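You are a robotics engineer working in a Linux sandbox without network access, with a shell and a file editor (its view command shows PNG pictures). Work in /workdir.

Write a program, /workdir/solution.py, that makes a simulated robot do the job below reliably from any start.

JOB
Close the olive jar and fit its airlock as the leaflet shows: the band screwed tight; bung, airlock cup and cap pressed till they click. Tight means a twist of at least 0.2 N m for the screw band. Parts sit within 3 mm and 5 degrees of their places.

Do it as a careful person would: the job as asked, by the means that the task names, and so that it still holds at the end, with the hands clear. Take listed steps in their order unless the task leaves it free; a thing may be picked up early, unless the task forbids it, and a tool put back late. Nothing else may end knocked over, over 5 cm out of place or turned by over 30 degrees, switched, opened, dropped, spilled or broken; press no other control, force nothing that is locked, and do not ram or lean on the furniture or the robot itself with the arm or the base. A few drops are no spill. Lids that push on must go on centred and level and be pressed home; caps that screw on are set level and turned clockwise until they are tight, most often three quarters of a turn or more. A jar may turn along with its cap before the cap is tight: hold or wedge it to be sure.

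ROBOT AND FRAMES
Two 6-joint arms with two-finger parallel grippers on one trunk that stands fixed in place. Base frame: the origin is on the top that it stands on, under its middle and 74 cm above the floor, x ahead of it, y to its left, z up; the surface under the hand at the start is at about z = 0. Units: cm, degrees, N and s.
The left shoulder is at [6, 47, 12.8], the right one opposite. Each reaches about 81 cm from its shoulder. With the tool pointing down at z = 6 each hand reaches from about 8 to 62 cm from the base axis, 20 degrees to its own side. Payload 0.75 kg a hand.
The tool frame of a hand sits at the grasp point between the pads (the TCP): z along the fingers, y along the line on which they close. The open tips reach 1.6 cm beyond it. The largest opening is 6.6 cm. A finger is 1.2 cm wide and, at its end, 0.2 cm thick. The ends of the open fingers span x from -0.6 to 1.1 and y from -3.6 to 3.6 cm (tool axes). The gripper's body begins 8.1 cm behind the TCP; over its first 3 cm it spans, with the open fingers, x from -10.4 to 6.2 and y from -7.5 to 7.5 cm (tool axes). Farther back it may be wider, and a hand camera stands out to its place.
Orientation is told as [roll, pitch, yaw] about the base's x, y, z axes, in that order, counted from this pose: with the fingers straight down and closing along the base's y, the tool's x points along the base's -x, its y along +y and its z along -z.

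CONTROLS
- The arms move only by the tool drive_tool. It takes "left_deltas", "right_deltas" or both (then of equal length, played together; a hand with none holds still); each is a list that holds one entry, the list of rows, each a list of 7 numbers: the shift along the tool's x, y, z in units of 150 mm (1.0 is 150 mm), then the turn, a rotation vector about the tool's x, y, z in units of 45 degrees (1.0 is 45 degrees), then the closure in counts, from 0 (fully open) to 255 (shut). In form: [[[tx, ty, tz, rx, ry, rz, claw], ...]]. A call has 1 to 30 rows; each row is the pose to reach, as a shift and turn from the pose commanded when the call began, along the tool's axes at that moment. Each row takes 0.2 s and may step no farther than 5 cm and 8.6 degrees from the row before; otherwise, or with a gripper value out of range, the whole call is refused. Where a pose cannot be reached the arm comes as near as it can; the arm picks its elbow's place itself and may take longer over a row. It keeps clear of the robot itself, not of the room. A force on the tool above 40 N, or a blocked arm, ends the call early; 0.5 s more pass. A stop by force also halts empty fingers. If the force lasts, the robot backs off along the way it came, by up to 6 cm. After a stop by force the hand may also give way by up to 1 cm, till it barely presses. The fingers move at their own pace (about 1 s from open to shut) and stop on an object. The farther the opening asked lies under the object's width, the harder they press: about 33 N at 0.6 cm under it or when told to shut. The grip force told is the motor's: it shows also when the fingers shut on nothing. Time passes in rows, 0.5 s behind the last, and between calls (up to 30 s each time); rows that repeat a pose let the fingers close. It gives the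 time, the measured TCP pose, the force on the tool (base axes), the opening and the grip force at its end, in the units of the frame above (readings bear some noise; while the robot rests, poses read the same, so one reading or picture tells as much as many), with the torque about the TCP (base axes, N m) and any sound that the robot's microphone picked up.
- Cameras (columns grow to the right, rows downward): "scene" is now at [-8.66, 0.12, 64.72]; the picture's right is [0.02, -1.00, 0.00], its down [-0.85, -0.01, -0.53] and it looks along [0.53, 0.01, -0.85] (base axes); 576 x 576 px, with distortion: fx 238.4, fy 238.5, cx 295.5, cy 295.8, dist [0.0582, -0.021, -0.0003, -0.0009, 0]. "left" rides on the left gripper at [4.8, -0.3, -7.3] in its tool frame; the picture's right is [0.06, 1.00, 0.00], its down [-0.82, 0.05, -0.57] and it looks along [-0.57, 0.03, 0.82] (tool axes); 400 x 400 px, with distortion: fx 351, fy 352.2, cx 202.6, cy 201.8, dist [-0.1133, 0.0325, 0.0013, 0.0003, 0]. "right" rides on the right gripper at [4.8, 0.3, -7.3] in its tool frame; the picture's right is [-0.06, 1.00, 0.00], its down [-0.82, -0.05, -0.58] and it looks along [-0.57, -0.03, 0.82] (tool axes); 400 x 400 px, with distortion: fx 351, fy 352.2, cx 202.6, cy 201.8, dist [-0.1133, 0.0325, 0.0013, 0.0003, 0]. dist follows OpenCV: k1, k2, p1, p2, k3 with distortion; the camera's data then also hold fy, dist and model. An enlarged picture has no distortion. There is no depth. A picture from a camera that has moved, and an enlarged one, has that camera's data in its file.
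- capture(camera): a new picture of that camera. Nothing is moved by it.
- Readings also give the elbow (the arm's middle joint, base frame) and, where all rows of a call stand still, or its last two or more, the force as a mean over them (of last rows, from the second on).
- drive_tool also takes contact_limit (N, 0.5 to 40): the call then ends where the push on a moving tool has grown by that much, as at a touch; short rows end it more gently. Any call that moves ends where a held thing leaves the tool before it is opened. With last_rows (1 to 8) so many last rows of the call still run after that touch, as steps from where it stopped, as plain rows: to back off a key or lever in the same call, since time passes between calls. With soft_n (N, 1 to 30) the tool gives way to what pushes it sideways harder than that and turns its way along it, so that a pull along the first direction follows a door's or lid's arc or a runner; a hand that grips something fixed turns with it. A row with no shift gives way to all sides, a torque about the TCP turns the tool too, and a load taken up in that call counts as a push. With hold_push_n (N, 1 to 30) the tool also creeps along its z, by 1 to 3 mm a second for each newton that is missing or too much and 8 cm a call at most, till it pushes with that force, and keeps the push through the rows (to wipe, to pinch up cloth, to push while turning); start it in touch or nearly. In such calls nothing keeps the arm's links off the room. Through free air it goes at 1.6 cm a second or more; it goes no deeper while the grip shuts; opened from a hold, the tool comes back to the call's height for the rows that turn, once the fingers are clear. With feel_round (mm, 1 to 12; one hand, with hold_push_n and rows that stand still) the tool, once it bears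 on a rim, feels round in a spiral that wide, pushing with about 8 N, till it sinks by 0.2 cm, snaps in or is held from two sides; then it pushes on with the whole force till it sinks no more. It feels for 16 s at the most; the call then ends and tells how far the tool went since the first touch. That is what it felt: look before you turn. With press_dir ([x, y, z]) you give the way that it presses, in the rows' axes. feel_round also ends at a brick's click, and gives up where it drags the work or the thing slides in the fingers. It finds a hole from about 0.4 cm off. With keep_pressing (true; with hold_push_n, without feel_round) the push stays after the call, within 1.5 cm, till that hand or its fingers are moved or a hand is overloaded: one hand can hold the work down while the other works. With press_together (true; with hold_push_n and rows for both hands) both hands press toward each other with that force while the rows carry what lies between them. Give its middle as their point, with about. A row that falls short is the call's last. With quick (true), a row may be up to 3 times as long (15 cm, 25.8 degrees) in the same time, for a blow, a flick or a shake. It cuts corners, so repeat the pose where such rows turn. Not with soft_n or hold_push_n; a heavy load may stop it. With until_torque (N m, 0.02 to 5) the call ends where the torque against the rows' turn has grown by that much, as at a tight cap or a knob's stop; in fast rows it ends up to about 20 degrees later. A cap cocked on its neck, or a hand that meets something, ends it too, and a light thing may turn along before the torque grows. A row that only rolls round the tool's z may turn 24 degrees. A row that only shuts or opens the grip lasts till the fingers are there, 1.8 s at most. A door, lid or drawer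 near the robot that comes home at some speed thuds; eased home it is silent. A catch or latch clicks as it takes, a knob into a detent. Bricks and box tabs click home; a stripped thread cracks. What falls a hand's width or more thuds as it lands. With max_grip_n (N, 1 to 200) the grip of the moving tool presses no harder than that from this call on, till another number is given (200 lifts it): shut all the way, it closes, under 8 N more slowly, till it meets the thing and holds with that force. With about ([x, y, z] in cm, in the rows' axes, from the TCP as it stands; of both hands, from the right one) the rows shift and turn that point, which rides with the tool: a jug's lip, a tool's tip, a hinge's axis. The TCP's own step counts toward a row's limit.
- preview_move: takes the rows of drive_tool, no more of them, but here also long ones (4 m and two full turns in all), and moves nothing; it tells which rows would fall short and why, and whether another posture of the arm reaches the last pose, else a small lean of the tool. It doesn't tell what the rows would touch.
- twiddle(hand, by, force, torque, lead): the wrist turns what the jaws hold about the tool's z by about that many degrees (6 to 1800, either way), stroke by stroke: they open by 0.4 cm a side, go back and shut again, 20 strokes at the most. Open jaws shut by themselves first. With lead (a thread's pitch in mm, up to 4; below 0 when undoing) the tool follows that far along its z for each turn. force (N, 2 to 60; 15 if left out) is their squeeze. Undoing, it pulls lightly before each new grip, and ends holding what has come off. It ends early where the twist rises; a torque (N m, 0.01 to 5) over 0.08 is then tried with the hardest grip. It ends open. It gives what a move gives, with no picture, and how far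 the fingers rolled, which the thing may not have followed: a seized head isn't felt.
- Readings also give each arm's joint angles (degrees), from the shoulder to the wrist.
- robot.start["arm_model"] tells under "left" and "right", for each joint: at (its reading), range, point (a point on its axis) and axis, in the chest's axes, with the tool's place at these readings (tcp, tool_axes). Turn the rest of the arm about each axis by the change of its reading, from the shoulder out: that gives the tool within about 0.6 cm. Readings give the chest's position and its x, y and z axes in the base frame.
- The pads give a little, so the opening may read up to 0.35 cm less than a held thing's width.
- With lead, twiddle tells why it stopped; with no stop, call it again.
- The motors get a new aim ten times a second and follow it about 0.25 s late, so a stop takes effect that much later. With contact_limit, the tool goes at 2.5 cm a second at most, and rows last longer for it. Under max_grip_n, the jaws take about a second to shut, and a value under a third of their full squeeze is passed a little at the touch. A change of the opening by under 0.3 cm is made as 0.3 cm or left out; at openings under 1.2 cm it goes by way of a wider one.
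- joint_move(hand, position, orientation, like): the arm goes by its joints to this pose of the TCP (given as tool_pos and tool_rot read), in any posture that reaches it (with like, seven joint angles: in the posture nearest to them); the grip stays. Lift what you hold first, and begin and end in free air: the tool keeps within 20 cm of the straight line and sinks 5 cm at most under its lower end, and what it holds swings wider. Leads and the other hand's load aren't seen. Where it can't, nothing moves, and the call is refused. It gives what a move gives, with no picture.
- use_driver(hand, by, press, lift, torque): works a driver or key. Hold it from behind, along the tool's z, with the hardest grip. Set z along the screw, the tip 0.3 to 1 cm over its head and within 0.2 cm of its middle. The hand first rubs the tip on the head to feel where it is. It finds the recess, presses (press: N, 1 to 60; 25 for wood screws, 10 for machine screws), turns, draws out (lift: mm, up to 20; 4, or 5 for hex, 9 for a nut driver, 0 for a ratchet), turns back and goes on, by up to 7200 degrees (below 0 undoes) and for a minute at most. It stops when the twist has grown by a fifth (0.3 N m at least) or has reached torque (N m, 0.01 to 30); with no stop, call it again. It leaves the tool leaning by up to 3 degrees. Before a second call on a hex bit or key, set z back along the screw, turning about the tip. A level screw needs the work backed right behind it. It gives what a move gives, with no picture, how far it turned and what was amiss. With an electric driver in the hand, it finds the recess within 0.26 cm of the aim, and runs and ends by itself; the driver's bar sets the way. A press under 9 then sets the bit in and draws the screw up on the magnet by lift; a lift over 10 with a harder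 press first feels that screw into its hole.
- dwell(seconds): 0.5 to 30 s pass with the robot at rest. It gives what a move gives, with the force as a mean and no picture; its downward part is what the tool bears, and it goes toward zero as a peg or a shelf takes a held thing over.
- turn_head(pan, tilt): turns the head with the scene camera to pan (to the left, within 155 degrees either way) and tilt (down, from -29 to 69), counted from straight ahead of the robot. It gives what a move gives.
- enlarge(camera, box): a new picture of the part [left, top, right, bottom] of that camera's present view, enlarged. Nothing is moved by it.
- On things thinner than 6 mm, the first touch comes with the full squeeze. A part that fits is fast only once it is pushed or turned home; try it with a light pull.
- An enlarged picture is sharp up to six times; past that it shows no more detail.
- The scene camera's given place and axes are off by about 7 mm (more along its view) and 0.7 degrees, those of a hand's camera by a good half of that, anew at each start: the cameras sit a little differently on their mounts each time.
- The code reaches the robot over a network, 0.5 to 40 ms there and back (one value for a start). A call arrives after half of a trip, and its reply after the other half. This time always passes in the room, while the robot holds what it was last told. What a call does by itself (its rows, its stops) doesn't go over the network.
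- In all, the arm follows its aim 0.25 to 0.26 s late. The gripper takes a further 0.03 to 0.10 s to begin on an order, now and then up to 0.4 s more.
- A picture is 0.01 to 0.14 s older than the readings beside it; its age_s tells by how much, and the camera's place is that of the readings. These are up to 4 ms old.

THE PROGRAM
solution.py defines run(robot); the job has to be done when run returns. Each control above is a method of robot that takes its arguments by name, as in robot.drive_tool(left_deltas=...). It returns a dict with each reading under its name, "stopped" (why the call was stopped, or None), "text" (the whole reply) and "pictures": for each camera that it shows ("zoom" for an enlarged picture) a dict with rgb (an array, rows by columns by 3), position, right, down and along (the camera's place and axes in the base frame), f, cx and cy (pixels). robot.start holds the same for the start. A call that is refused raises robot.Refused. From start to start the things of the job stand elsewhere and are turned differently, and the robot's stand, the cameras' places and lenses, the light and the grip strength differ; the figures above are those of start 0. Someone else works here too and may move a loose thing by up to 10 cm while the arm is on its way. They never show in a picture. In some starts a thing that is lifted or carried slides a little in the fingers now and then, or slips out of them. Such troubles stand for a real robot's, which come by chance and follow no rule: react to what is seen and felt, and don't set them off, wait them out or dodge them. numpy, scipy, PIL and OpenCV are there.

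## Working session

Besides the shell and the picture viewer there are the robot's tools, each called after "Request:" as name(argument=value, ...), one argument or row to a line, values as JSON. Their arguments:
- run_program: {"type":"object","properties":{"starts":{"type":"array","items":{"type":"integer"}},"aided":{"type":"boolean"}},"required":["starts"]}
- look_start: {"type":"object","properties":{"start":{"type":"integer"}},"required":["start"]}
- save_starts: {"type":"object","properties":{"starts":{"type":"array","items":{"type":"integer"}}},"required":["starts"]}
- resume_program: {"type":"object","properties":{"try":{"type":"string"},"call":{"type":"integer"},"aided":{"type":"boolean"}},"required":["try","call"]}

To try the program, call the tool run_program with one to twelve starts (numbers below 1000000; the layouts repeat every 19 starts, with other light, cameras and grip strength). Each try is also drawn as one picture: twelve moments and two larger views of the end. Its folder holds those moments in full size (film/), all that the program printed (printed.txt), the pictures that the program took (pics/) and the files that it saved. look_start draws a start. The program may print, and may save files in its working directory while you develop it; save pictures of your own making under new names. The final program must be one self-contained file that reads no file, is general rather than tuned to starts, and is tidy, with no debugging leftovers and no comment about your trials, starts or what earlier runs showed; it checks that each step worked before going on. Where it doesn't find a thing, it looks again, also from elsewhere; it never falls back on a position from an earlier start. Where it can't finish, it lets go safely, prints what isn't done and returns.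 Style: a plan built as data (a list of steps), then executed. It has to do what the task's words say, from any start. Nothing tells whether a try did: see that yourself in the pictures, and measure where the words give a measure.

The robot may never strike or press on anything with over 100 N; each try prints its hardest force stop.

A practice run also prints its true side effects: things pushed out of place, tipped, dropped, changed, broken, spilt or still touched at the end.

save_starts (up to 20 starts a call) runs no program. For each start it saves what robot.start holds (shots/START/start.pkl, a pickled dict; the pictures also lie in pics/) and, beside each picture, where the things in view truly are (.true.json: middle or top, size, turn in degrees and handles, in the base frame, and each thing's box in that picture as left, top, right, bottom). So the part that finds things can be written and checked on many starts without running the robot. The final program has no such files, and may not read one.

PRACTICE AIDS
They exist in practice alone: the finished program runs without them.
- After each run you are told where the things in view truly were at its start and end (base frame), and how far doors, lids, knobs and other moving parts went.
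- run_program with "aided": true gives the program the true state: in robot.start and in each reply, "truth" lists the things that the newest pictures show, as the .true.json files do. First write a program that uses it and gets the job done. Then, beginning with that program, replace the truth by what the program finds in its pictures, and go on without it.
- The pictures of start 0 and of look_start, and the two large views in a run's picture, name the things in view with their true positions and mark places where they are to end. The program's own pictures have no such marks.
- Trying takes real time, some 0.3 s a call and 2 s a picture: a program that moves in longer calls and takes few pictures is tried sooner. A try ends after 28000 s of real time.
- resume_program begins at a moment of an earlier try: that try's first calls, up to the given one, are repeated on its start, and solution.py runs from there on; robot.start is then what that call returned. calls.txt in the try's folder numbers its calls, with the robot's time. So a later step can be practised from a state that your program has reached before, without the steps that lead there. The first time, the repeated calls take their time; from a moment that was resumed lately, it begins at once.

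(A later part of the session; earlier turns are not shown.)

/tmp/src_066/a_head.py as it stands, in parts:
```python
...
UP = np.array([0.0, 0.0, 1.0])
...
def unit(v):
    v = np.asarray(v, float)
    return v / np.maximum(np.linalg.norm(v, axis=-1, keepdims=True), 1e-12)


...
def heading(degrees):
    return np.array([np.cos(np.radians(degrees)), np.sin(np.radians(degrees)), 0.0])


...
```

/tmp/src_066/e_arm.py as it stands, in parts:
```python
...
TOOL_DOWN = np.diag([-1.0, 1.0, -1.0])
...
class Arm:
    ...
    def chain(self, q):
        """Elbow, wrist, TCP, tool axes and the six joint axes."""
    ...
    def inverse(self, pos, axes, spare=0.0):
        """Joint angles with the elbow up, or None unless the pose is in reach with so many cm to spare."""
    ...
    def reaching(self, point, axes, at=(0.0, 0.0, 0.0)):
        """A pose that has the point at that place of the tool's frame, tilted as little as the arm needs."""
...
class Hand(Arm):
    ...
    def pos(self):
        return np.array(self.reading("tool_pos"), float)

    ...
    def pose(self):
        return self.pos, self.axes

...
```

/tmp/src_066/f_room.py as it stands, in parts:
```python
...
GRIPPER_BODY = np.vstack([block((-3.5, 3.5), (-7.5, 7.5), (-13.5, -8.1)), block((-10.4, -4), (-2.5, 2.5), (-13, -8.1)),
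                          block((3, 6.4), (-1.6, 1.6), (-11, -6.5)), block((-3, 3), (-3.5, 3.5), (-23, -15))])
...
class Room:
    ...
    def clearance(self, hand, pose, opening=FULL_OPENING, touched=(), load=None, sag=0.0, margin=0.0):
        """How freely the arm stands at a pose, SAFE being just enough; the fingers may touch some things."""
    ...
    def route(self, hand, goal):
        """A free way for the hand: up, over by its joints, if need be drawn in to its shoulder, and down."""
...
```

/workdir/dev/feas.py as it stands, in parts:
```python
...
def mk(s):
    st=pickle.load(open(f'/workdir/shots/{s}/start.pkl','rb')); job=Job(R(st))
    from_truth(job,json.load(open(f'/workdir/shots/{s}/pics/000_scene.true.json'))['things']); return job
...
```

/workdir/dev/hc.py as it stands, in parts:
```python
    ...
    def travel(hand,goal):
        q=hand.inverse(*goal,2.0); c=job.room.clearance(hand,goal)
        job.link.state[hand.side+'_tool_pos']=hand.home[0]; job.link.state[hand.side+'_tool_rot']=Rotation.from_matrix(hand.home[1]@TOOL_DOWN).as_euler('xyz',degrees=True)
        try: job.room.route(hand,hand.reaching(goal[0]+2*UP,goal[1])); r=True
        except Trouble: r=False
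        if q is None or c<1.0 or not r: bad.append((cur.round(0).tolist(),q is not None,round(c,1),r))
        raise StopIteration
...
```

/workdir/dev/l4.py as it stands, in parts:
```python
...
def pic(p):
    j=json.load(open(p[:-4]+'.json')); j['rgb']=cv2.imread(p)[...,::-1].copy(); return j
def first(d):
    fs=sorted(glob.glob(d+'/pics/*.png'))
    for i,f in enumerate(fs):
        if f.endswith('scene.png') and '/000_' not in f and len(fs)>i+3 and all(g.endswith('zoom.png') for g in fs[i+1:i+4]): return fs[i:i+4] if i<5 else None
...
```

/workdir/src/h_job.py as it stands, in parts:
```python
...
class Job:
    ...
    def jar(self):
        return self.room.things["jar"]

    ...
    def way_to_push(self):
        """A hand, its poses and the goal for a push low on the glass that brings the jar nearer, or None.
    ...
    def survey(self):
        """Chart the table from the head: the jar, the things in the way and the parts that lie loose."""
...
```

Request:
run_program(
  starts=[300,301,302,303,304,305,306,307,308,309,310,311],
  aided=false,
)

```text
start 300: the program ran to its end; ended at 864 s after 458 calls; force stops 0; side effects: none; picture: runs/069_start300/film.png
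truly, at the start (base frame, cm): olive jar middle [30.4, -3.0, 8.3], turned -150.0 degrees; stoneware weight middle [17.9, 6.8, 1.3], turned 53.0 degrees; rubber seal middle [31.3, 9.8, 0.4], turned -83.0 degrees; lid with a hole middle [48.5, -15.6, 1.1], turned 140.0 degrees; airlock float middle [19.7, -14.2, 1.7], turned -104.0 degrees; screw band middle [15.2, 19.0, 0.9], turned 57.0 degrees; rubber bung middle [42.8, 6.6, 1.3], turned 146.0 degrees; airlock cup middle [28.8, -42.5, 1.8], turned -51.0 degrees; airlock cap middle [12.4, -11.8, 0.6], turned 42.0 degrees; airlock holder middle [35.5, -21.0, 1.1], turned -90.0 degrees; leaflet middle [67.1, 17.5, 13.3], turned -83.0 degrees
truly, at the end (base frame, cm): olive jar middle [30.4, -3.0, 8.3], turned -151.0 degrees; stoneware weight middle [30.3, -3.2, 14.4], turned 96.0 degrees; lid with a hole middle [30.3, -3.2, 17.2], turned 163.0 degrees; screw band middle [30.4, -3.0, 16.2], turned 79.0 degrees; rubber bung middle [30.3, -3.2, 18.4], turned -178.0 degrees; airlock cup middle [30.3, -3.1, 21.4], turned -130.0 degrees; airlock cap middle [30.3, -3.1, 24.6], turned 21.0 degrees; airlock holder middle [35.5, -21.0, 1.1], turned -90.0 degrees
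done

start 301: the program ran to its end; ended at 812 s after 447 calls; force stops 0; side effects: none; picture: runs/069_start301/film.png
truly, at the start (base frame, cm): olive jar middle [25.4, 5.2, 8.3], turned -68.0 degrees; stoneware weight middle [9.1, -7.2, 1.3], turned 123.0 degrees; rubber seal middle [21.9, 27.1, 0.4], turned -94.0 degrees; lid with a hole middle [39.3, 4.2, 1.1], turned 176.0 degrees; airlock float middle [26.3, -7.4, 1.7], turned -73.0 degrees; screw band middle [32.9, 35.1, 0.9], turned -68.0 degrees; rubber bung middle [9.8, 4.2, 1.3], turned 146.0 degrees; airlock cup middle [18.8, -18.3, 1.8], turned 115.0 degrees; airlock cap middle [28.9, -39.8, 0.6], turned -92.0 degrees; airlock holder middle [30.5, -16.0, 1.1], turned -90.0 degrees; leaflet middle [58.8, 28.1, 13.3], turned -81.0 degrees
truly, at the end (base frame, cm): olive jar middle [28.0, 14.2, 8.3], turned -68.0 degrees; stoneware weight middle [27.9, 14.3, 14.4], turned 139.0 degrees; rubber seal middle [28.0, 14.2, 16.3], turned -129.0 degrees; lid with a hole middle [28.0, 14.4, 17.2], turned -97.0 degrees; screw band middle [28.0, 14.2, 16.2], turned 88.0 degrees; rubber bung middle [28.0, 14.4, 18.4], turned 178.0 degrees; airlock cup middle [28.0, 14.4, 21.4], turned -98.0 degrees; airlock cap middle [28.0, 14.4, 24.6], turned -9.0 degrees; leaflet middle [58.8, 28.1, 13.3], turned -81.0 degrees; airlock holder middle [30.5, -16.0, 1.1], turned -90.0 degrees
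put weight: the place of the weight is not to be seen
put cup: the right hand has lost what it held
done

start 302: the program ran to its end; ended at 934 s after 465 calls; force stops 0; side effects: none; picture: runs/069_start302/film.png
truly, at the start (base frame, cm): olive jar middle [20.8, 10.0, 8.3], turned -83.0 degrees; stoneware weight middle [0.7, 9.9, 1.3], turned -145.0 degrees; rubber seal middle [20.4, 34.2, 0.4], turned 13.0 degrees; lid with a hole middle [44.3, 16.5, 1.1], turned -162.0 degrees; airlock float middle [27.8, -16.1, 1.7], turned 170.0 degrees; screw band middle [34.2, 12.5, 0.9], turned 12.0 degrees; rubber bung middle [42.8, 4.8, 1.3], turned 128.0 degrees; airlock cup middle [14.9, -13.7, 1.8], turned -88.0 degrees; airlock cap middle [34.5, 2.7, 0.6], turned -92.0 degrees; airlock holder middle [30.5, -6.0, 1.1], turned -90.0 degrees; leaflet middle [41.0, 52.0, 13.3], turned -104.0 degrees
truly, at the end (base frame, cm): olive jar middle [20.8, 10.1, 8.3], turned -83.0 degrees; lid with a hole middle [20.8, 10.1, 17.2], turned -176.0 degrees; screw band middle [20.8, 10.1, 16.2], turned -115.0 degrees; rubber bung middle [20.8, 10.1, 18.4], turned 64.0 degrees; airlock cup middle [20.8, 10.1, 21.4], turned -92.0 degrees; airlock cap middle [20.8, 10.1, 24.6], turned 69.0 degrees; leaflet middle [41.0, 52.0, 13.3], turned -104.0 degrees
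put band: the band is not where it was expected
done

start 303: the program ran to its end; ended at 876 s after 474 calls; force stops 0; side effects: none; picture: runs/069_start303/film.png
truly, at the start (base frame, cm): olive jar middle [23.5, 8.9, 8.3], turned -70.0 degrees; stoneware weight middle [35.7, 3.2, 1.3], turned 142.0 degrees; rubber seal middle [24.8, 24.4, 0.4], turned 44.0 degrees; lid with a hole middle [20.5, 43.9, 1.1], turned 96.0 degrees; airlock float middle [50.3, -15.1, 1.7], turned 168.0 degrees; screw band middle [33.1, 35.6, 0.9], turned 3.0 degrees; rubber bung middle [14.9, -22.6, 1.3], turned 126.0 degrees; airlock cup middle [35.6, 19.1, 1.8], turned 167.0 degrees; airlock cap middle [43.4, -16.1, 0.6], turned 16.0 degrees; airlock holder middle [30.5, -6.0, 1.1], turned -90.0 degrees
truly, at the end (base frame, cm): olive jar middle [23.5, 9.0, 8.3], turned -69.0 degrees; lid with a hole middle [23.5, 9.1, 17.2], turned -13.0 degrees; screw band middle [23.5, 9.0, 16.2], turned 136.0 degrees; rubber bung middle [23.5, 9.1, 18.4], turned -91.0 degrees; airlock cup middle [23.5, 9.1, 21.4], turned 107.0 degrees; airlock cap middle [23.5, 9.1, 24.6], turned 71.0 degrees; leaflet middle [55.3, 41.2, 13.3], turned -81.0 degrees
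put lid: the left arm does not reach its goal
done

start 304: the program ran to its end; ended at 881 s after 452 calls; force stops 0; side effects: none; picture: runs/069_start304/film.png
truly, at the start (base frame, cm): olive jar middle [35.8, -1.9, 8.3], turned -153.0 degrees; stoneware weight middle [14.0, -5.2, 1.3], turned -83.0 degrees; rubber seal middle [15.7, 34.1, 0.4], turned 129.0 degrees; lid with a hole middle [29.0, 13.6, 1.1], turned -144.0 degrees; airlock float middle [21.8, 1.8, 1.7], turned -37.0 degrees; screw band middle [36.6, 23.0, 0.9], turned -67.0 degrees; rubber bung middle [25.8, -24.7, 1.3], turned -91.0 degrees; airlock cup middle [19.2, -13.6, 1.8], turned -100.0 degrees; airlock cap middle [26.1, -31.3, 0.6], turned 84.0 degrees; airlock holder middle [30.5, -16.0, 1.1], turned -90.0 degrees; leaflet middle [55.2, 33.4, 13.3], turned -97.0 degrees
truly, at the end (base frame, cm): olive jar middle [32.9, -2.6, 8.3], turned -159.0 degrees; stoneware weight middle [32.9, -2.4, 14.4], turned -106.0 degrees; lid with a hole middle [32.9, -2.4, 17.2], turned -157.0 degrees; screw band middle [32.9, -2.6, 16.2], turned 80.0 degrees; rubber bung middle [32.9, -2.4, 18.4], turned -92.0 degrees; airlock cup middle [32.9, -2.4, 21.4], turned -121.0 degrees; airlock cap middle [32.9, -2.4, 24.6], turned 115.0 degrees; leaflet middle [55.7, 33.6, 13.3], turned -96.0 degrees; airlock holder middle [30.5, -16.0, 1.1], turned -90.0 degrees
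put float: there is no free way for the right arm
done

start 305: the program ran to its end; ended at 990 s after 533 calls; force stops 0; side effects: none; picture: runs/069_start305/film.png
truly, at the start (base frame, cm): olive jar middle [28.0, 5.3, 8.3], turned -153.0 degrees; stoneware weight middle [41.1, 17.2, 1.3], turned -14.0 degrees; rubber seal middle [14.6, 14.8, 0.4], turned 10.0 degrees; lid with a hole middle [20.1, 35.6, 1.1], turned -76.0 degrees; airlock float middle [31.3, -20.0, 1.7], turned 24.0 degrees; screw band middle [35.9, 27.4, 0.9], turned -48.0 degrees; rubber bung middle [16.6, -4.5, 1.3], turned 22.0 degrees; airlock cup middle [42.1, -32.5, 1.8], turned -155.0 degrees; airlock cap middle [40.7, 1.5, 0.6], turned 9.0 degrees; airlock holder middle [35.5, -11.0, 1.1], turned -90.0 degrees; leaflet middle [56.6, 26.9, 13.3], turned -90.0 degrees
truly, at the end (base frame, cm): olive jar middle [27.0, 6.2, 8.3], turned -168.0 degrees; stoneware weight middle [27.0, 6.3, 14.4], turned -98.0 degrees; lid with a hole middle [27.1, 6.3, 17.2], turned 145.0 degrees; screw band middle [27.0, 6.2, 16.2], turned 73.0 degrees; rubber bung middle [27.1, 6.3, 18.4], turned -41.0 degrees; airlock cup middle [27.1, 6.3, 21.4], turned -109.0 degrees; airlock cap middle [27.1, 6.3, 24.6], turned -32.0 degrees; leaflet middle [56.6, 26.9, 13.3], turned -90.0 degrees
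put weight: the weight is not where it was expected
done

start 306: the program ran to its end; ended at 924 s after 491 calls; force stops 0; side effects: none; picture: runs/069_start306/film.png
truly, at the start (base frame, cm): olive jar middle [28.8, -4.4, 8.3], turned -92.0 degrees; stoneware weight middle [10.5, 6.9, 1.3], turned 84.0 degrees; rubber seal middle [19.1, 23.4, 0.4], turned -59.0 degrees; lid with a hole middle [43.6, 2.6, 1.1], turned 43.0 degrees; airlock float middle [29.1, -16.4, 1.7], turned -14.0 degrees; screw band middle [32.6, 16.7, 0.9], turned 0.0 degrees; rubber bung middle [46.8, -14.0, 1.3], turned 47.0 degrees; airlock cup middle [21.3, 5.3, 1.8], turned -85.0 degrees; airlock cap middle [17.5, -9.9, 0.6], turned 17.0 degrees; airlock holder middle [35.5, -21.0, 1.1], turned -90.0 degrees; leaflet middle [61.9, 25.5, 13.3], turned -89.0 degrees
truly, at the end (base frame, cm): olive jar middle [28.6, -4.8, 8.3], turned -97.0 degrees; stoneware weight middle [28.5, -4.7, 14.4], turned 68.0 degrees; lid with a hole middle [28.5, -4.7, 17.2], turned 47.0 degrees; screw band middle [28.6, -4.8, 16.2], turned -45.0 degrees; rubber bung middle [28.5, -4.7, 18.4], turned 82.0 degrees; airlock cup middle [28.5, -4.7, 21.4], turned 130.0 degrees; airlock cap middle [28.5, -4.7, 24.6], turned 99.0 degrees; airlock holder middle [35.5, -21.0, 1.1], turned -90.0 degrees; leaflet middle [61.9, 25.5, 13.3], turned -89.0 degrees
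put weight: the weight is not where it was expected
done

start 307: the program ran to its end; ended at 897 s after 493 calls; force stops 0; side effects: none; picture: runs/069_start307/film.png
truly, at the start (base frame, cm): olive jar middle [30.0, 2.2, 8.3], turned 95.0 degrees; stoneware weight middle [27.4, 18.5, 1.3], turned -40.0 degrees; rubber seal middle [18.6, 24.5, 0.4], turned 110.0 degrees; lid with a hole middle [10.9, 8.9, 1.1], turned 177.0 degrees; airlock float middle [17.8, 3.7, 1.7], turned -43.0 degrees; screw band middle [22.5, 35.8, 0.9], turned -10.0 degrees; rubber bung middle [23.0, -27.5, 1.3], turned 99.0 degrees; airlock cup middle [7.6, -15.1, 1.8], turned 94.0 degrees; airlock cap middle [23.4, -20.8, 0.6], turned -115.0 degrees; airlock holder middle [20.5, -11.0, 1.1], turned -90.0 degrees; leaflet middle [47.2, 36.7, 13.3], turned -103.0 degrees
truly, at the end (base frame, cm): olive jar middle [30.0, 2.3, 8.3], turned 95.0 degrees; stoneware weight middle [29.9, 2.2, 14.4], turned -1.0 degrees; lid with a hole middle [29.9, 2.4, 17.2], turned -166.0 degrees; screw band middle [30.0, 2.3, 16.2], turned 131.0 degrees; rubber bung middle [29.9, 2.4, 18.4], turned 134.0 degrees; airlock cup middle [29.9, 2.4, 21.4], turned -118.0 degrees; airlock cap middle [29.9, 2.4, 24.6], turned 148.0 degrees; leaflet middle [47.2, 36.7, 13.3], turned -103.0 degrees
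put weight: the weight is not where it was expected
flatten seal: the seal had to be set in anew
done

start 308: the program ran to its end; ended at 858 s after 443 calls; force stops 0; side effects: none; picture: runs/069_start308/film.png
truly, at the start (base frame, cm): olive jar middle [24.5, 10.4, 8.3], turned 9.0 degrees; stoneware weight middle [24.0, 27.7, 1.3], turned 175.0 degrees; rubber seal middle [9.1, 25.2, 0.4], turned -80.0 degrees; lid with a hole middle [38.2, 8.9, 1.1], turned 15.0 degrees; airlock float middle [13.2, -20.2, 1.7], turned -71.0 degrees; screw band middle [28.1, 36.6, 0.9], turned 87.0 degrees; rubber bung middle [15.6, -10.1, 1.3], turned 3.0 degrees; airlock cup middle [35.4, -18.6, 1.8], turned -22.0 degrees; airlock cap middle [23.3, -32.5, 0.6], turned 102.0 degrees; airlock holder middle [30.5, -6.0, 1.1], turned -90.0 degrees; leaflet middle [56.2, 28.3, 13.3], turned -91.0 degrees
truly, at the end (base frame, cm): olive jar middle [24.5, 10.5, 8.3], turned 8.0 degrees; stoneware weight middle [24.3, 10.4, 14.4], turned -153.0 degrees; lid with a hole middle [24.4, 10.5, 17.2], turned -100.0 degrees; screw band middle [24.5, 10.5, 16.2], turned -139.0 degrees; rubber bung middle [24.4, 10.5, 18.4], turned 9.0 degrees; airlock cup middle [24.4, 10.5, 21.4], turned -101.0 degrees; airlock cap middle [24.4, 10.5, 24.6], turned 153.0 degrees; leaflet middle [56.2, 28.3, 13.3], turned -91.0 degrees
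put weight: the weight is not where it was expected
done

start 309: the program ran to its end; ended at 996 s after 520 calls; force stops 0; side effects: none; picture: runs/069_start309/film.png
truly, at the start (base frame, cm): olive jar middle [16.9, 6.6, 8.3], turned -31.0 degrees; stoneware weight middle [40.6, 13.2, 1.3], turned 30.0 degrees; rubber seal middle [20.3, 27.2, 0.4], turned 82.0 degrees; lid with a hole middle [43.3, -3.9, 1.1], turned -56.0 degrees; airlock float middle [22.7, -12.2, 1.7], turned -126.0 degrees; screw band middle [39.2, 32.7, 0.9], turned 96.0 degrees; rubber bung middle [25.5, -5.7, 1.3], turned 70.0 degrees; airlock cup middle [3.8, -15.4, 1.8], turned 140.0 degrees; airlock cap middle [43.4, -22.5, 0.6], turned 39.0 degrees; airlock holder middle [30.5, -16.0, 1.1], turned -90.0 degrees; leaflet middle [61.4, 16.5, 13.3], turned -82.0 degrees
truly, at the end (base frame, cm): olive jar middle [16.8, 6.6, 8.3], turned -31.0 degrees; lid with a hole middle [16.8, 6.6, 17.2], turned -77.0 degrees; screw band middle [16.8, 6.6, 16.2], turned -138.0 degrees; airlock cup middle [16.8, 6.6, 21.4], turned -26.0 degrees; airlock cap middle [16.8, 6.6, 24.6], turned 69.0 degrees; airlock holder middle [30.5, -16.0, 1.1], turned -90.0 degrees
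put cup: there is no free way for the left arm
put cup: the cup is not where it was expected
done

start 310: the program ran to its end; ended at 876 s after 469 calls; force stops 0; side effects: none; picture: runs/069_start310/film.png
truly, at the start (base frame, cm): olive jar middle [23.5, 3.2, 8.3], turned -113.0 degrees; stoneware weight middle [42.1, 39.9, 1.3], turned -113.0 degrees; rubber seal middle [11.3, 26.7, 0.4], turned -106.0 degrees; lid with a hole middle [32.7, 18.8, 1.1], turned 166.0 degrees; airlock float middle [41.6, -31.8, 1.7], turned -125.0 degrees; screw band middle [32.8, 35.4, 0.9], turned 73.0 degrees; rubber bung middle [11.9, 10.2, 1.3], turned -87.0 degrees; airlock cup middle [43.9, -12.2, 1.8], turned -148.0 degrees; airlock cap middle [38.1, -1.0, 0.6], turned -75.0 degrees; airlock holder middle [35.5, -11.0, 1.1], turned -90.0 degrees; leaflet middle [63.7, 22.3, 13.3], turned -81.0 degrees
truly, at the end (base frame, cm): olive jar middle [23.5, 3.3, 8.3], turned -112.0 degrees; stoneware weight middle [23.4, 3.2, 14.4], turned -139.0 degrees; lid with a hole middle [23.4, 3.3, 17.2], turned 161.0 degrees; screw band middle [23.5, 3.3, 16.2], turned -153.0 degrees; rubber bung middle [23.4, 3.3, 18.4], turned -90.0 degrees; airlock cup middle [23.4, 3.3, 21.4], turned -121.0 degrees; airlock cap middle [23.4, 3.3, 24.6], turned -8.0 degrees
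put cup: the cup is not where it was expected
done

start 311: the program ran to its end; ended at 1350 s after 668 calls; force stops 0; side effects: none; picture: runs/069_start311/film.png
truly, at the start (base frame, cm): olive jar middle [40.8, 3.8, 8.3], turned -9.0 degrees; stoneware weight middle [11.8, 16.8, 1.3], turned -127.0 degrees; rubber seal middle [29.3, 24.9, 0.4], turned 34.0 degrees; lid with a hole middle [33.9, 16.0, 1.1], turned 100.0 degrees; airlock float middle [39.1, -27.2, 1.7], turned 174.0 degrees; screw band middle [43.1, 31.6, 0.9], turned -55.0 degrees; rubber bung middle [25.8, -26.7, 1.3], turned 147.0 degrees; airlock cup middle [13.2, -20.2, 1.8], turned 118.0 degrees; airlock cap middle [14.7, -2.7, 0.6], turned -83.0 degrees; airlock holder middle [35.5, -11.0, 1.1], turned -90.0 degrees; leaflet middle [62.9, 25.3, 13.3], turned -98.0 degrees
truly, at the end (base frame, cm): olive jar middle [38.7, 6.4, 8.3], turned -14.0 degrees; stoneware weight middle [38.8, 6.4, 14.4], turned -102.0 degrees; rubber seal middle [38.7, 6.5, 16.3], turned 27.0 degrees; lid with a hole middle [38.6, 6.4, 17.2], turned -117.0 degrees; screw band middle [38.7, 6.4, 16.2], turned -44.0 degrees; rubber bung middle [38.6, 6.4, 18.4], turned 65.0 degrees; airlock cup middle [38.6, 6.4, 21.4], turned -128.0 degrees; airlock cap middle [38.6, 6.4, 24.6], turned -39.0 degrees
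screw band: the left arm does not reach its goal
put cup: the right arm does not reach its goal
done
```

View /workdir/runs/069_start304/film.png

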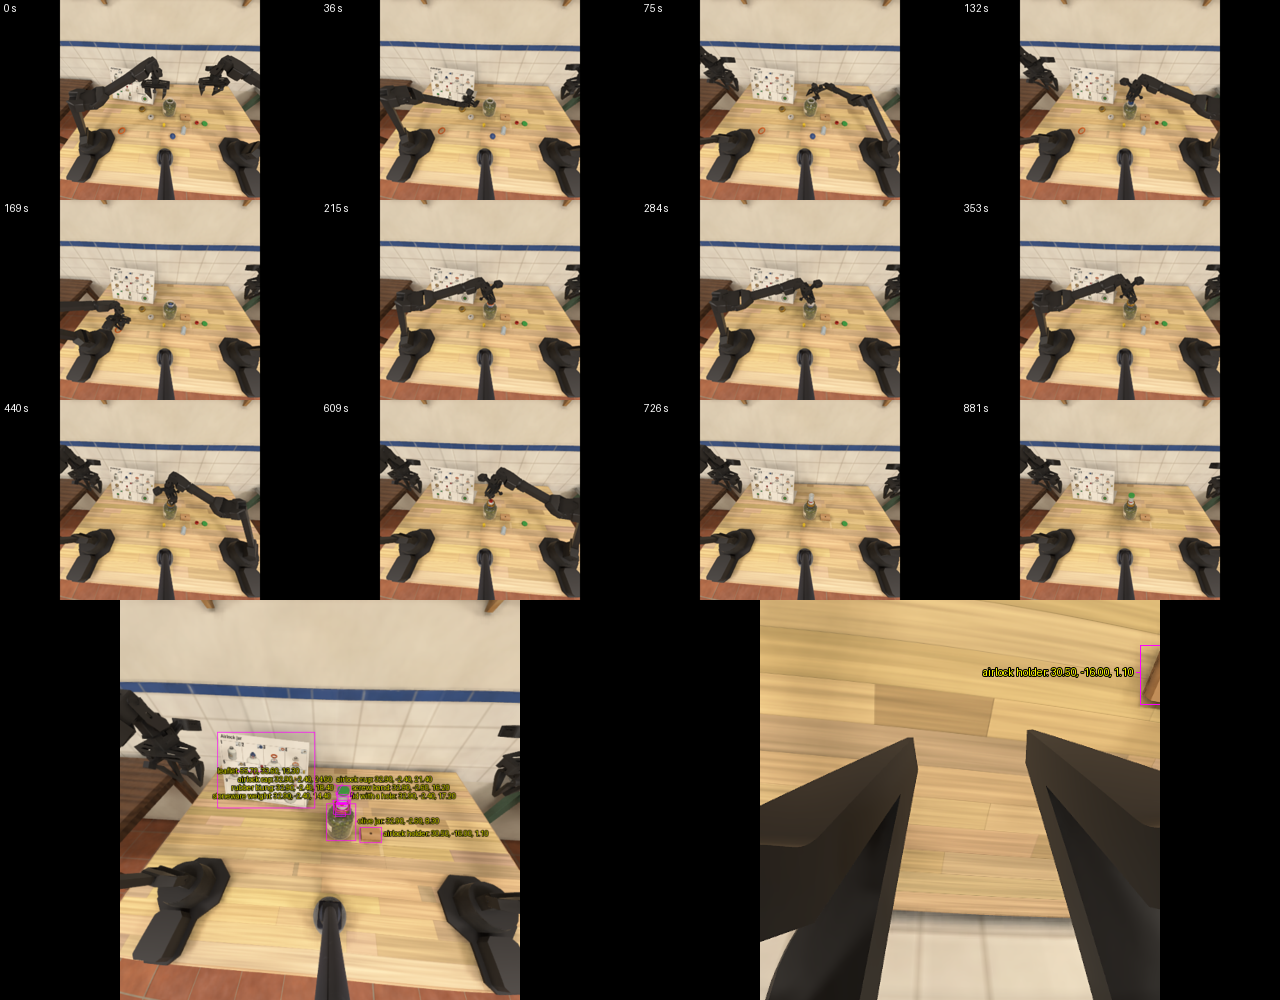

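View /workdir/runs/069_start301/film.png

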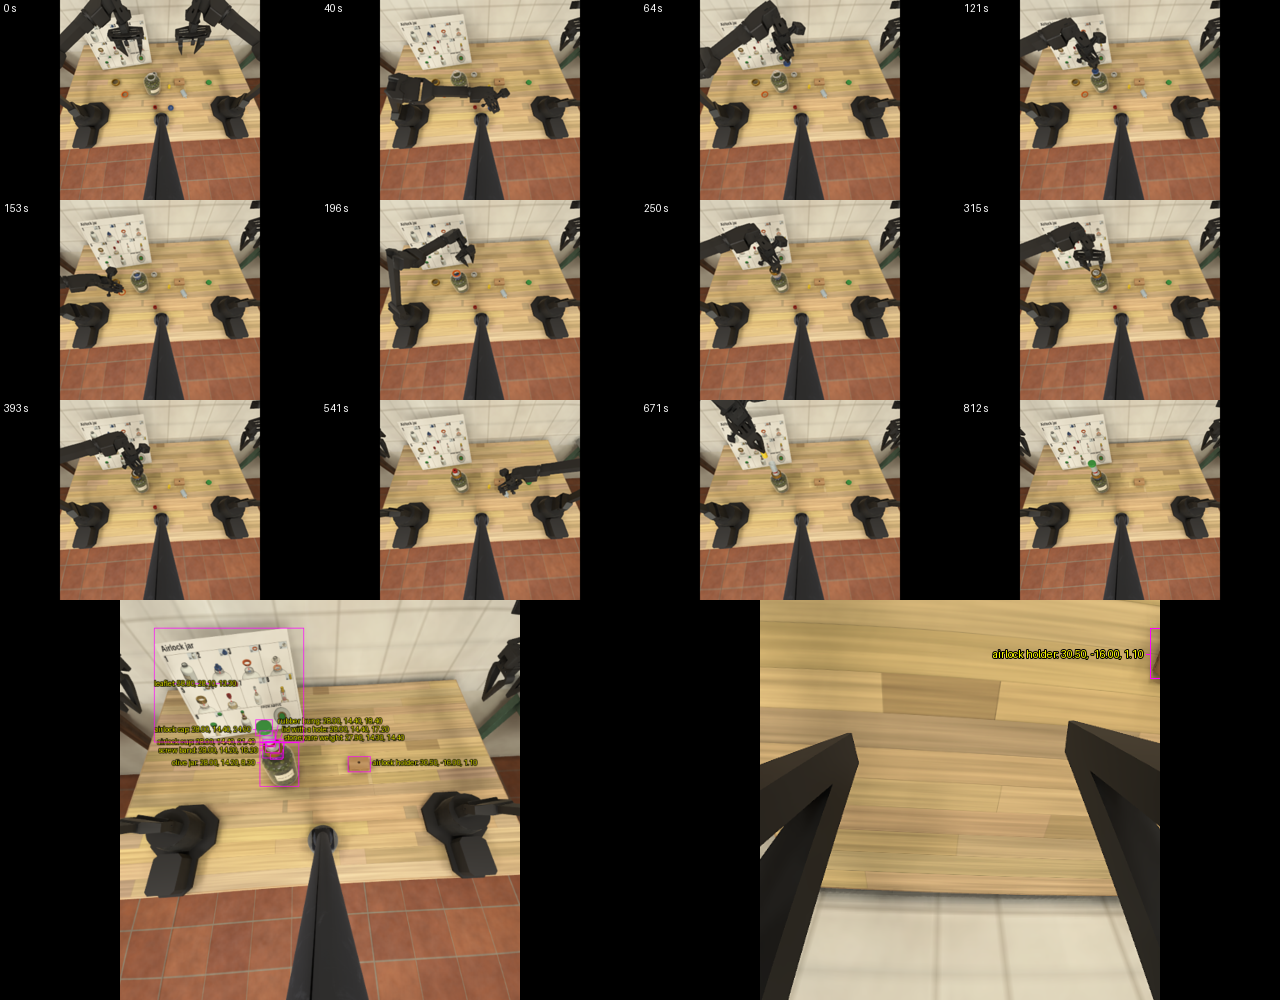

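```bash
cd /workdir; ls runs/069_start304 runs/069_start304/film; head -60 runs/069_start304/calls.txt | cut -c1-200
```

```text
runs/069_start304:
calls.txt
film
film.png
pics
printed.txt
solution.py

runs/069_start304/film:
00_0s.png
01_36s.png
02_75s.png
03_132s.png
04_169s.png
05_215s.png
06_284s.png
07_353s.png
08_440s.png
09_609s.png
10_726s.png
11_881s.png
1 3.6 s drive_tool
2 6.1 s drive_tool
3 6.1 s capture
4 6.2 s enlarge
5 6.3 s enlarge
6 6.4 s enlarge
7 28.6 s capture
8 29.0 s capture
9 35.5 s drive_tool
10 39.1 s drive_tool
11 40.8 s drive_tool
12 46.0 s drive_tool
13 46.1 s capture
14 46.1 s enlarge
15 46.2 s enlarge
16 46.2 s enlarge
17 75.2 s drive_tool
18 78.8 s drive_tool
19 80.7 s drive_tool
20 85.5 s drive_tool
21 85.6 s capture
22 85.6 s enlarge
23 85.7 s enlarge
24 85.7 s enlarge
25 111.5 s drive_tool
26 111.5 s enlarge
27 113.8 s drive_tool
28 113.8 s enlarge
29 116.0 s drive_tool
30 116.0 s enlarge
31 117.4 s drive_tool
32 118.8 s drive_tool
33 120.1 s drive_tool
34 120.1 s enlarge
35 124.2 s drive_tool
36 124.2 s enlarge
37 127.3 s drive_tool
38 129.2 s drive_tool
39 129.3 s enlarge
40 132.2 s drive_tool
41 134.3 s drive_tool
42 136.5 s drive_tool
43 136.5 s enlarge
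44 140.2 s drive_tool
45 140.2 s enlarge
46 141.5 s drive_tool
47 142.4 s drive_tool
48 143.9 s drive_tool
49 146.1 s drive_tool
50 146.1 s enlarge
51 152.0 s drive_tool
52 159.3 s drive_tool
53 160.4 s drive_tool
54 160.5 s enlarge
55 162.6 s drive_tool
56 162.6 s enlarge
57 164.4 s drive_tool
58 164.4 s enlarge
59 165.6 s drive_tool
60 167.9 s drive_tool
```

```bash
cd /workdir/dev; ls ../runs/069_start304/pics | head -30; ls ../runs/069_start304/pics | grep scene; python3 - <<'E'
import cv2,glob,numpy as np
fs=sorted(glob.glob('/workdir/runs/069_start304/pics/*_scene.png'))
ims=[cv2.imread(f) for f in fs]
print(fs)
a=ims[0].astype(float)
row=[]
for im in ims[1:]:
    d=np.abs(im.astype(float)-a).max(2)
    row.append(np.clip(d*3,0,255).astype(np.uint8)[100:400,80:380])
cv2.imwrite('/workdir/m1.png',np.hstack([cv2.resize(r,None,fx=1.3,fy=1.3) for r in row]))
E
```

```text
000_left.json
000_left.png
000_right.json
000_right.png
000_scene.json
000_scene.png
004_scene.json
004_scene.png
005_zoom.json
005_zoom.png
006_zoom.json
006_zoom.png
007_zoom.json
007_zoom.png
008_left.json
008_left.png
010_right.json
010_right.png
018_scene.json
018_scene.png
019_zoom.json
019_zoom.png
020_zoom.json
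020_zoom.png
021_zoom.json
021_zoom.png
028_scene.json
028_scene.png
029_zoom.json
029_zoom.png
000_scene.json
000_scene.png
004_scene.json
004_scene.png
018_scene.json
018_scene.png
028_scene.json
028_scene.png
397_scene.json
397_scene.png
['/workdir/runs/069_start304/pics/000_scene.png', '/workdir/runs/069_start304/pics/004_scene.png', '/workdir/runs/069_start304/pics/018_scene.png', '/workdir/runs/069_start304/pics/028_scene.png', '/workdir/runs/069_start304/pics/397_scene.png']
```

View /workdir/m1.png

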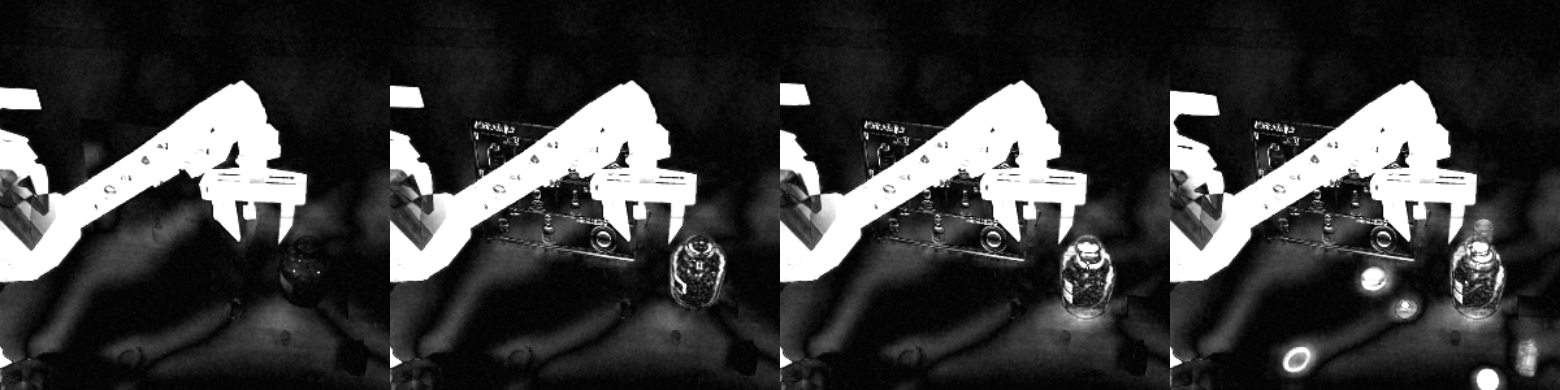

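```bash
cd /workdir/dev; cat l4.py; cat feas.py | head -40; cat ../runs/069_start304/pics/004_scene.json; echo; cat ../runs/069_start304/pics/005_zoom.json
```

```text
"""offline survey on the first pictures of stored runs"""
from env import *
from feas import mk
from multiprocessing import Pool
import os
def pic(p):
    j=json.load(open(p[:-4]+'.json')); j['rgb']=cv2.imread(p)[...,::-1].copy(); return j
def first(d):
    fs=sorted(glob.glob(d+'/pics/*.png'))
    for i,f in enumerate(fs):
        if f.endswith('scene.png') and '/000_' not in f and len(fs)>i+3 and all(g.endswith('zoom.png') for g in fs[i+1:i+4]): return fs[i:i+4] if i<5 else None
def one(d):
    s=int(d.split('start')[-1]); fs=first(d)
    if not fs: return None
    job=mk(s%19); T=truth(s); job.room.things={}; job.room.stack_top=16.5
    queue=[pic(f) for f in fs]; job.link.picture=lambda *a: queue.pop(0); job.park=lambda h:None; job.hand_charts=lambda p:()
    try: job.survey()
    except Trouble as t: return f'{s} NO JAR'
    out=[]
    for n in ['jar']+ORDER:
        b=job.room.things.get(n)
        if b is None: out.append(f'MISSING {n}'); continue
        e=sideways(b.middle-T[n]['centre'])
        if e>2.5 or (n!='jar' and b.upset) or b.support<0.72: out.append(f'{n} e{e:.1f} s{b.slant:.0f} {b.support:.2f}')
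    fx=job.room.fixtures
    if not any(abs(f[2]-4.6)<.01 for f in fx): out.append('NOHOLDER')
    lf=fx[fx[:,2]==1.5]
    if not len(lf): out.append('NOLEAFLET')
    elif 'leaflet' in T and sideways(lf[:,:2].mean(0)-T['leaflet']['centre'][:2])>4: out.append(f"leaflet off {sideways(lf[:,:2].mean(0)-T['leaflet']['centre'][:2]):.0f}")
    return f"{s} min {min(b.support for b in job.room.things.values()):.2f} jar {job.jar.support:.2f} "+' | '.join(out)
if __name__=='__main__':
    ds={}
    for pat in sys.argv[1:]:
        for d in sorted(glob.glob(f'/workdir/runs/{pat}')): ds[d.split('start')[-1]]=d
    with Pool(2) as p:
        for r in p.imap(one,ds.values()):
            if r: print(r,flush=True)
from env import *
import multiprocessing as mp
exec(open('/workdir/dev/dbg.py').read().split('def from_truth')[1].split('def resumed')[0].join(['def from_truth','']))
class R:
    def __init__(s,st): s.start=st
def mk(s):
    st=pickle.load(open(f'/workdir/shots/{s}/start.pkl','rb')); job=Job(R(st))
    from_truth(job,json.load(open(f'/workdir/shots/{s}/pics/000_scene.true.json'))['things']); return job
def one(s):
    job=mk(s); 
    try: h,ax=job.way_to_screw(PARTS['band']); o=f"{h.side} tilt {angle(-UP,ax[:,2]):.0f}"
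    except Trouble as e: o=str(e)
    return f"{s} jar {job.room.things['jar'].pos[:2]} screw {o}"
if __name__=='__main__':
    with mp.Pool(2) as p:
        for r in p.imap(one,range(19)): print(r)
{"position": [-7.79, 0.59, 65.79], "right": [0.0708, -0.9975, 0.0], "down": [-0.7639, -0.0542, -0.6431], "along": [0.6414, 0.0455, -0.7658], "f": 242.7, "cx": 295.5, "cy": 295.8, "fy": 242.8, "dist": [0.0582, -0.021, -0.0003, -0.0009, 0], "model": "radial", "age_s": 0.031}
{"position": [-7.79, 0.59, 65.79], "right": [0.0708, -0.9975, 0.0], "down": [-0.7639, -0.0542, -0.6431], "along": [0.6414, 0.0455, -0.7658], "f": 706.5, "cx": 260.7, "cy": 114.5, "age_s": 0.054}
```

View /workdir/runs/069_start304/film/01_36s.png

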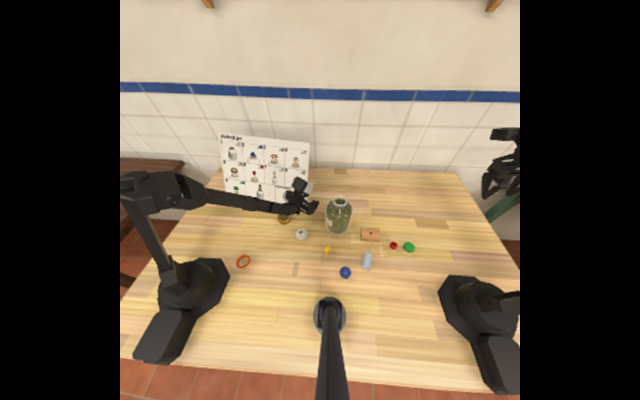

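Request:
save_starts(
  starts=[304],
)

```text
shots/304: start.pkl, pics/000_scene.true.json, pics/000_right.true.json, pics/000_left.true.json
```

```bash
cd /workdir/dev; cat > p304.py <<'E'
from l4 import *
s=304; d='/workdir/runs/069_start304'
job=mk(s); true=job.room.fixtures.copy(); tj=job.jar.pos.copy(); job.room.things={}
queue=[pic(f) for f in first(d)]; job.link.picture=lambda *a: queue.pop(0); job.park=lambda h:None
job.survey()
fx=job.room.fixtures; lf=fx[fx[:,2]==1.5]
print('jar',job.jar.pos,'true',tj); print('leaflet front row',lf[::7][[0,-1]]); print('true corners',[(np.array([55.2,33.4,0])+a*heading(-97)+b*heading(-7))[:2] for a in(-21,21) for b in (-9.65,9.65)])
hand,poses,goal=job.way_to_push(); print(hand.side,goal)
def gap_true(P):
    c=np.array([55.2,33.4,0]); a=(P-c)@heading(-97); b=(P-c)@heading(-7); z=P[:,2]
    n=unit([26.5,9.65]); face=np.abs(b)*n[0]+z*n[1]-9.65*n[0]; end=np.abs(a)-21
    return np.where((face>0)&(end>0),np.hypot(face,end),np.maximum(face,end))
def rep(pose):
    B=pose[0]+GRIPPER_BODY@pose[1].T; g=gap_true(B); e,w=hand.chain(hand.inverse(*pose))[:2]
    return f'{pose[0]} z-axis {pose[1][:,2]} x {pose[1][:,0]} planned {job.room.clearance(hand,pose):.1f} true body {g.min():.1f} at {GRIPPER_BODY[g.argmin()]} forearm {gap_true(np.linspace(e,w,10)).min():.1f}'
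for p in poses: print(rep(p))
hand.link.state[hand.side+'_tool_pos']=list(hand.home[0]); hand.link.state[hand.side+'_tool_rot']=list(Rotation.from_matrix(hand.home[1]@TOOL_DOWN).as_euler('xyz',degrees=True))
high=hand.reaching(poses[0][0]+2*UP,poses[0][1])
for p in job.room.route(hand,high): print('  ',rep(p))
E
python3 p304.py
```

```text
jar [36.82 -1.61  0.  ] true [35.8 -1.9  0. ]
leaflet front row [[51.6  58.27  1.5   6.75]
 [45.58 16.7   1.5   6.75]]
true corners [array([48.18, 55.42]), array([67.34, 53.07]), array([43.06, 13.73]), array([62.22, 11.38])]
left [35.46 -5.37  0.  ]
[43.02  9.44  5.55] z-axis [ 0.68 -0.53 -0.5 ] x [-0.39  0.31 -0.87] planned 2.6 true body 4.5 at [-3.5  7.5 -8.1] forearm 18.8
[42.18  7.16  5.55] z-axis [ 0.68 -0.53 -0.5 ] x [-0.39  0.31 -0.87] planned 1.2 true body 5.0 at [-3.5  7.5 -8.1] forearm 19.3
[41.35  4.87  5.55] z-axis [ 0.68 -0.53 -0.5 ] x [-0.39  0.31 -0.87] planned -0.5 true body 5.5 at [-3.5  7.5 -8.1] forearm 19.9
[40.52  2.58  5.55] z-axis [ 0.68 -0.53 -0.5 ] x [-0.39  0.31 -0.87] planned -2.9 true body 6.4 at [-3.5  7.5 -8.1] forearm 20.5
   [28.   42.99 32.  ] z-axis [ 0.  0. -1.] x [-0.98  0.18  0.  ] planned 19.1 true body 21.2 at [-10.4   2.5  -8.1] forearm 35.2
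   [28.   42.99 32.  ] z-axis [ 0.  0. -1.] x [-0.98  0.18  0.  ] planned 19.1 true body 21.2 at [-10.4   2.5  -8.1] forearm 35.2
   [31.6  42.09 30.54] z-axis [ 0.11  0.05 -0.99] x [-0.98  0.15 -0.1 ] planned 19.5 true body 18.5 at [-10.4   2.5  -8.1] forearm 33.1
   [35.03 40.79 29.27] z-axis [ 0.22  0.08 -0.97] x [-0.97  0.14 -0.2 ] planned 17.4 true body 15.9 at [-10.4  -2.5  -8.1] forearm 31.1
   [38.23 38.98 28.19] z-axis [ 0.33  0.1  -0.94] x [-0.94  0.15 -0.31] planned 15.6 true body 13.8 at [-10.4  -2.5  -8.1] forearm 29.4
   [41.1  36.62 27.28] z-axis [ 0.44  0.1  -0.89] x [-0.89  0.17 -0.42] planned 12.2 true body 12.0 at [-10.4  -2.5  -8.1] forearm 27.9
   [43.51 33.67 26.5 ] z-axis [ 0.55  0.06 -0.84] x [-0.83  0.2  -0.52] planned 9.3 true body 10.8 at [-10.4  -2.5  -8.1] forearm 26.7
   [45.35 30.13 25.81] z-axis [ 0.63  0.   -0.77] x [-0.75  0.24 -0.62] planned 7.0 true body 10.1 at [-10.4   2.5  -8.1] forearm 25.7
   [46.34 26.76 25.24] z-axis [ 0.69 -0.07 -0.72] x [-0.68  0.26 -0.68] planned 5.3 true body 9.7 at [-10.4   2.5  -8.1] forearm 25.1
   [46.75 23.08 24.65] z-axis [ 0.73 -0.16 -0.66] x [-0.61  0.28 -0.74] planned 4.0 true body 9.6 at [-10.4   2.5  -8.1] forearm 24.6
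   [46.51 19.15 23.99] z-axis [ 0.75 -0.26 -0.61] x [-0.54  0.3  -0.79] planned 3.2 true body 9.9 at [-10.4   2.5  -8.1] forearm 24.4
   [45.82 15.91 23.4 ] z-axis [ 0.74 -0.35 -0.57] x [-0.48  0.31 -0.82] planned 2.9 true body 10.2 at [-3.5  7.5 -8.1] forearm 24.3
   [44.66 12.65 22.74] z-axis [ 0.72 -0.44 -0.53] x [-0.44  0.31 -0.85] planned 3.6 true body 10.0 at [-3.5  7.5 -8.1] forearm 24.3
   [43.02  9.44 22.  ] z-axis [ 0.68 -0.53 -0.5 ] x [-0.39  0.31 -0.87] planned 6.7 true body 10.1 at [-3.5  7.5 -8.1] forearm 24.5
   [43.02  9.44 22.  ] z-axis [ 0.68 -0.53 -0.5 ] x [-0.39  0.31 -0.87] planned 6.7 true body 10.1 at [-3.5  7.5 -8.1] forearm 24.5
   [43.02  9.44 19.11] z-axis [ 0.68 -0.53 -0.5 ] x [-0.39  0.31 -0.87] planned 6.4 true body 9.1 at [-3.5  7.5 -8.1] forearm 23.5
   [43.02  9.44 16.22] z-axis [ 0.68 -0.53 -0.5 ] x [-0.39  0.31 -0.87] planned 4.9 true body 8.1 at [-3.5  7.5 -8.1] forearm 22.5
   [43.02  9.44 13.33] z-axis [ 0.68 -0.53 -0.5 ] x [-0.39  0.31 -0.87] planned 4.5 true body 7.1 at [-3.5  7.5 -8.1] forearm 21.5
   [43.02  9.44 10.44] z-axis [ 0.68 -0.53 -0.5 ] x [-0.39  0.31 -0.87] planned 4.4 true body 6.2 at [-3.5  7.5 -8.1] forearm 20.5
   [43.02  9.44  7.55] z-axis [ 0.68 -0.53 -0.5 ] x [-0.39  0.31 -0.87] planned 3.1 true body 5.2 at [-3.5  7.5 -8.1] forearm 19.5
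```

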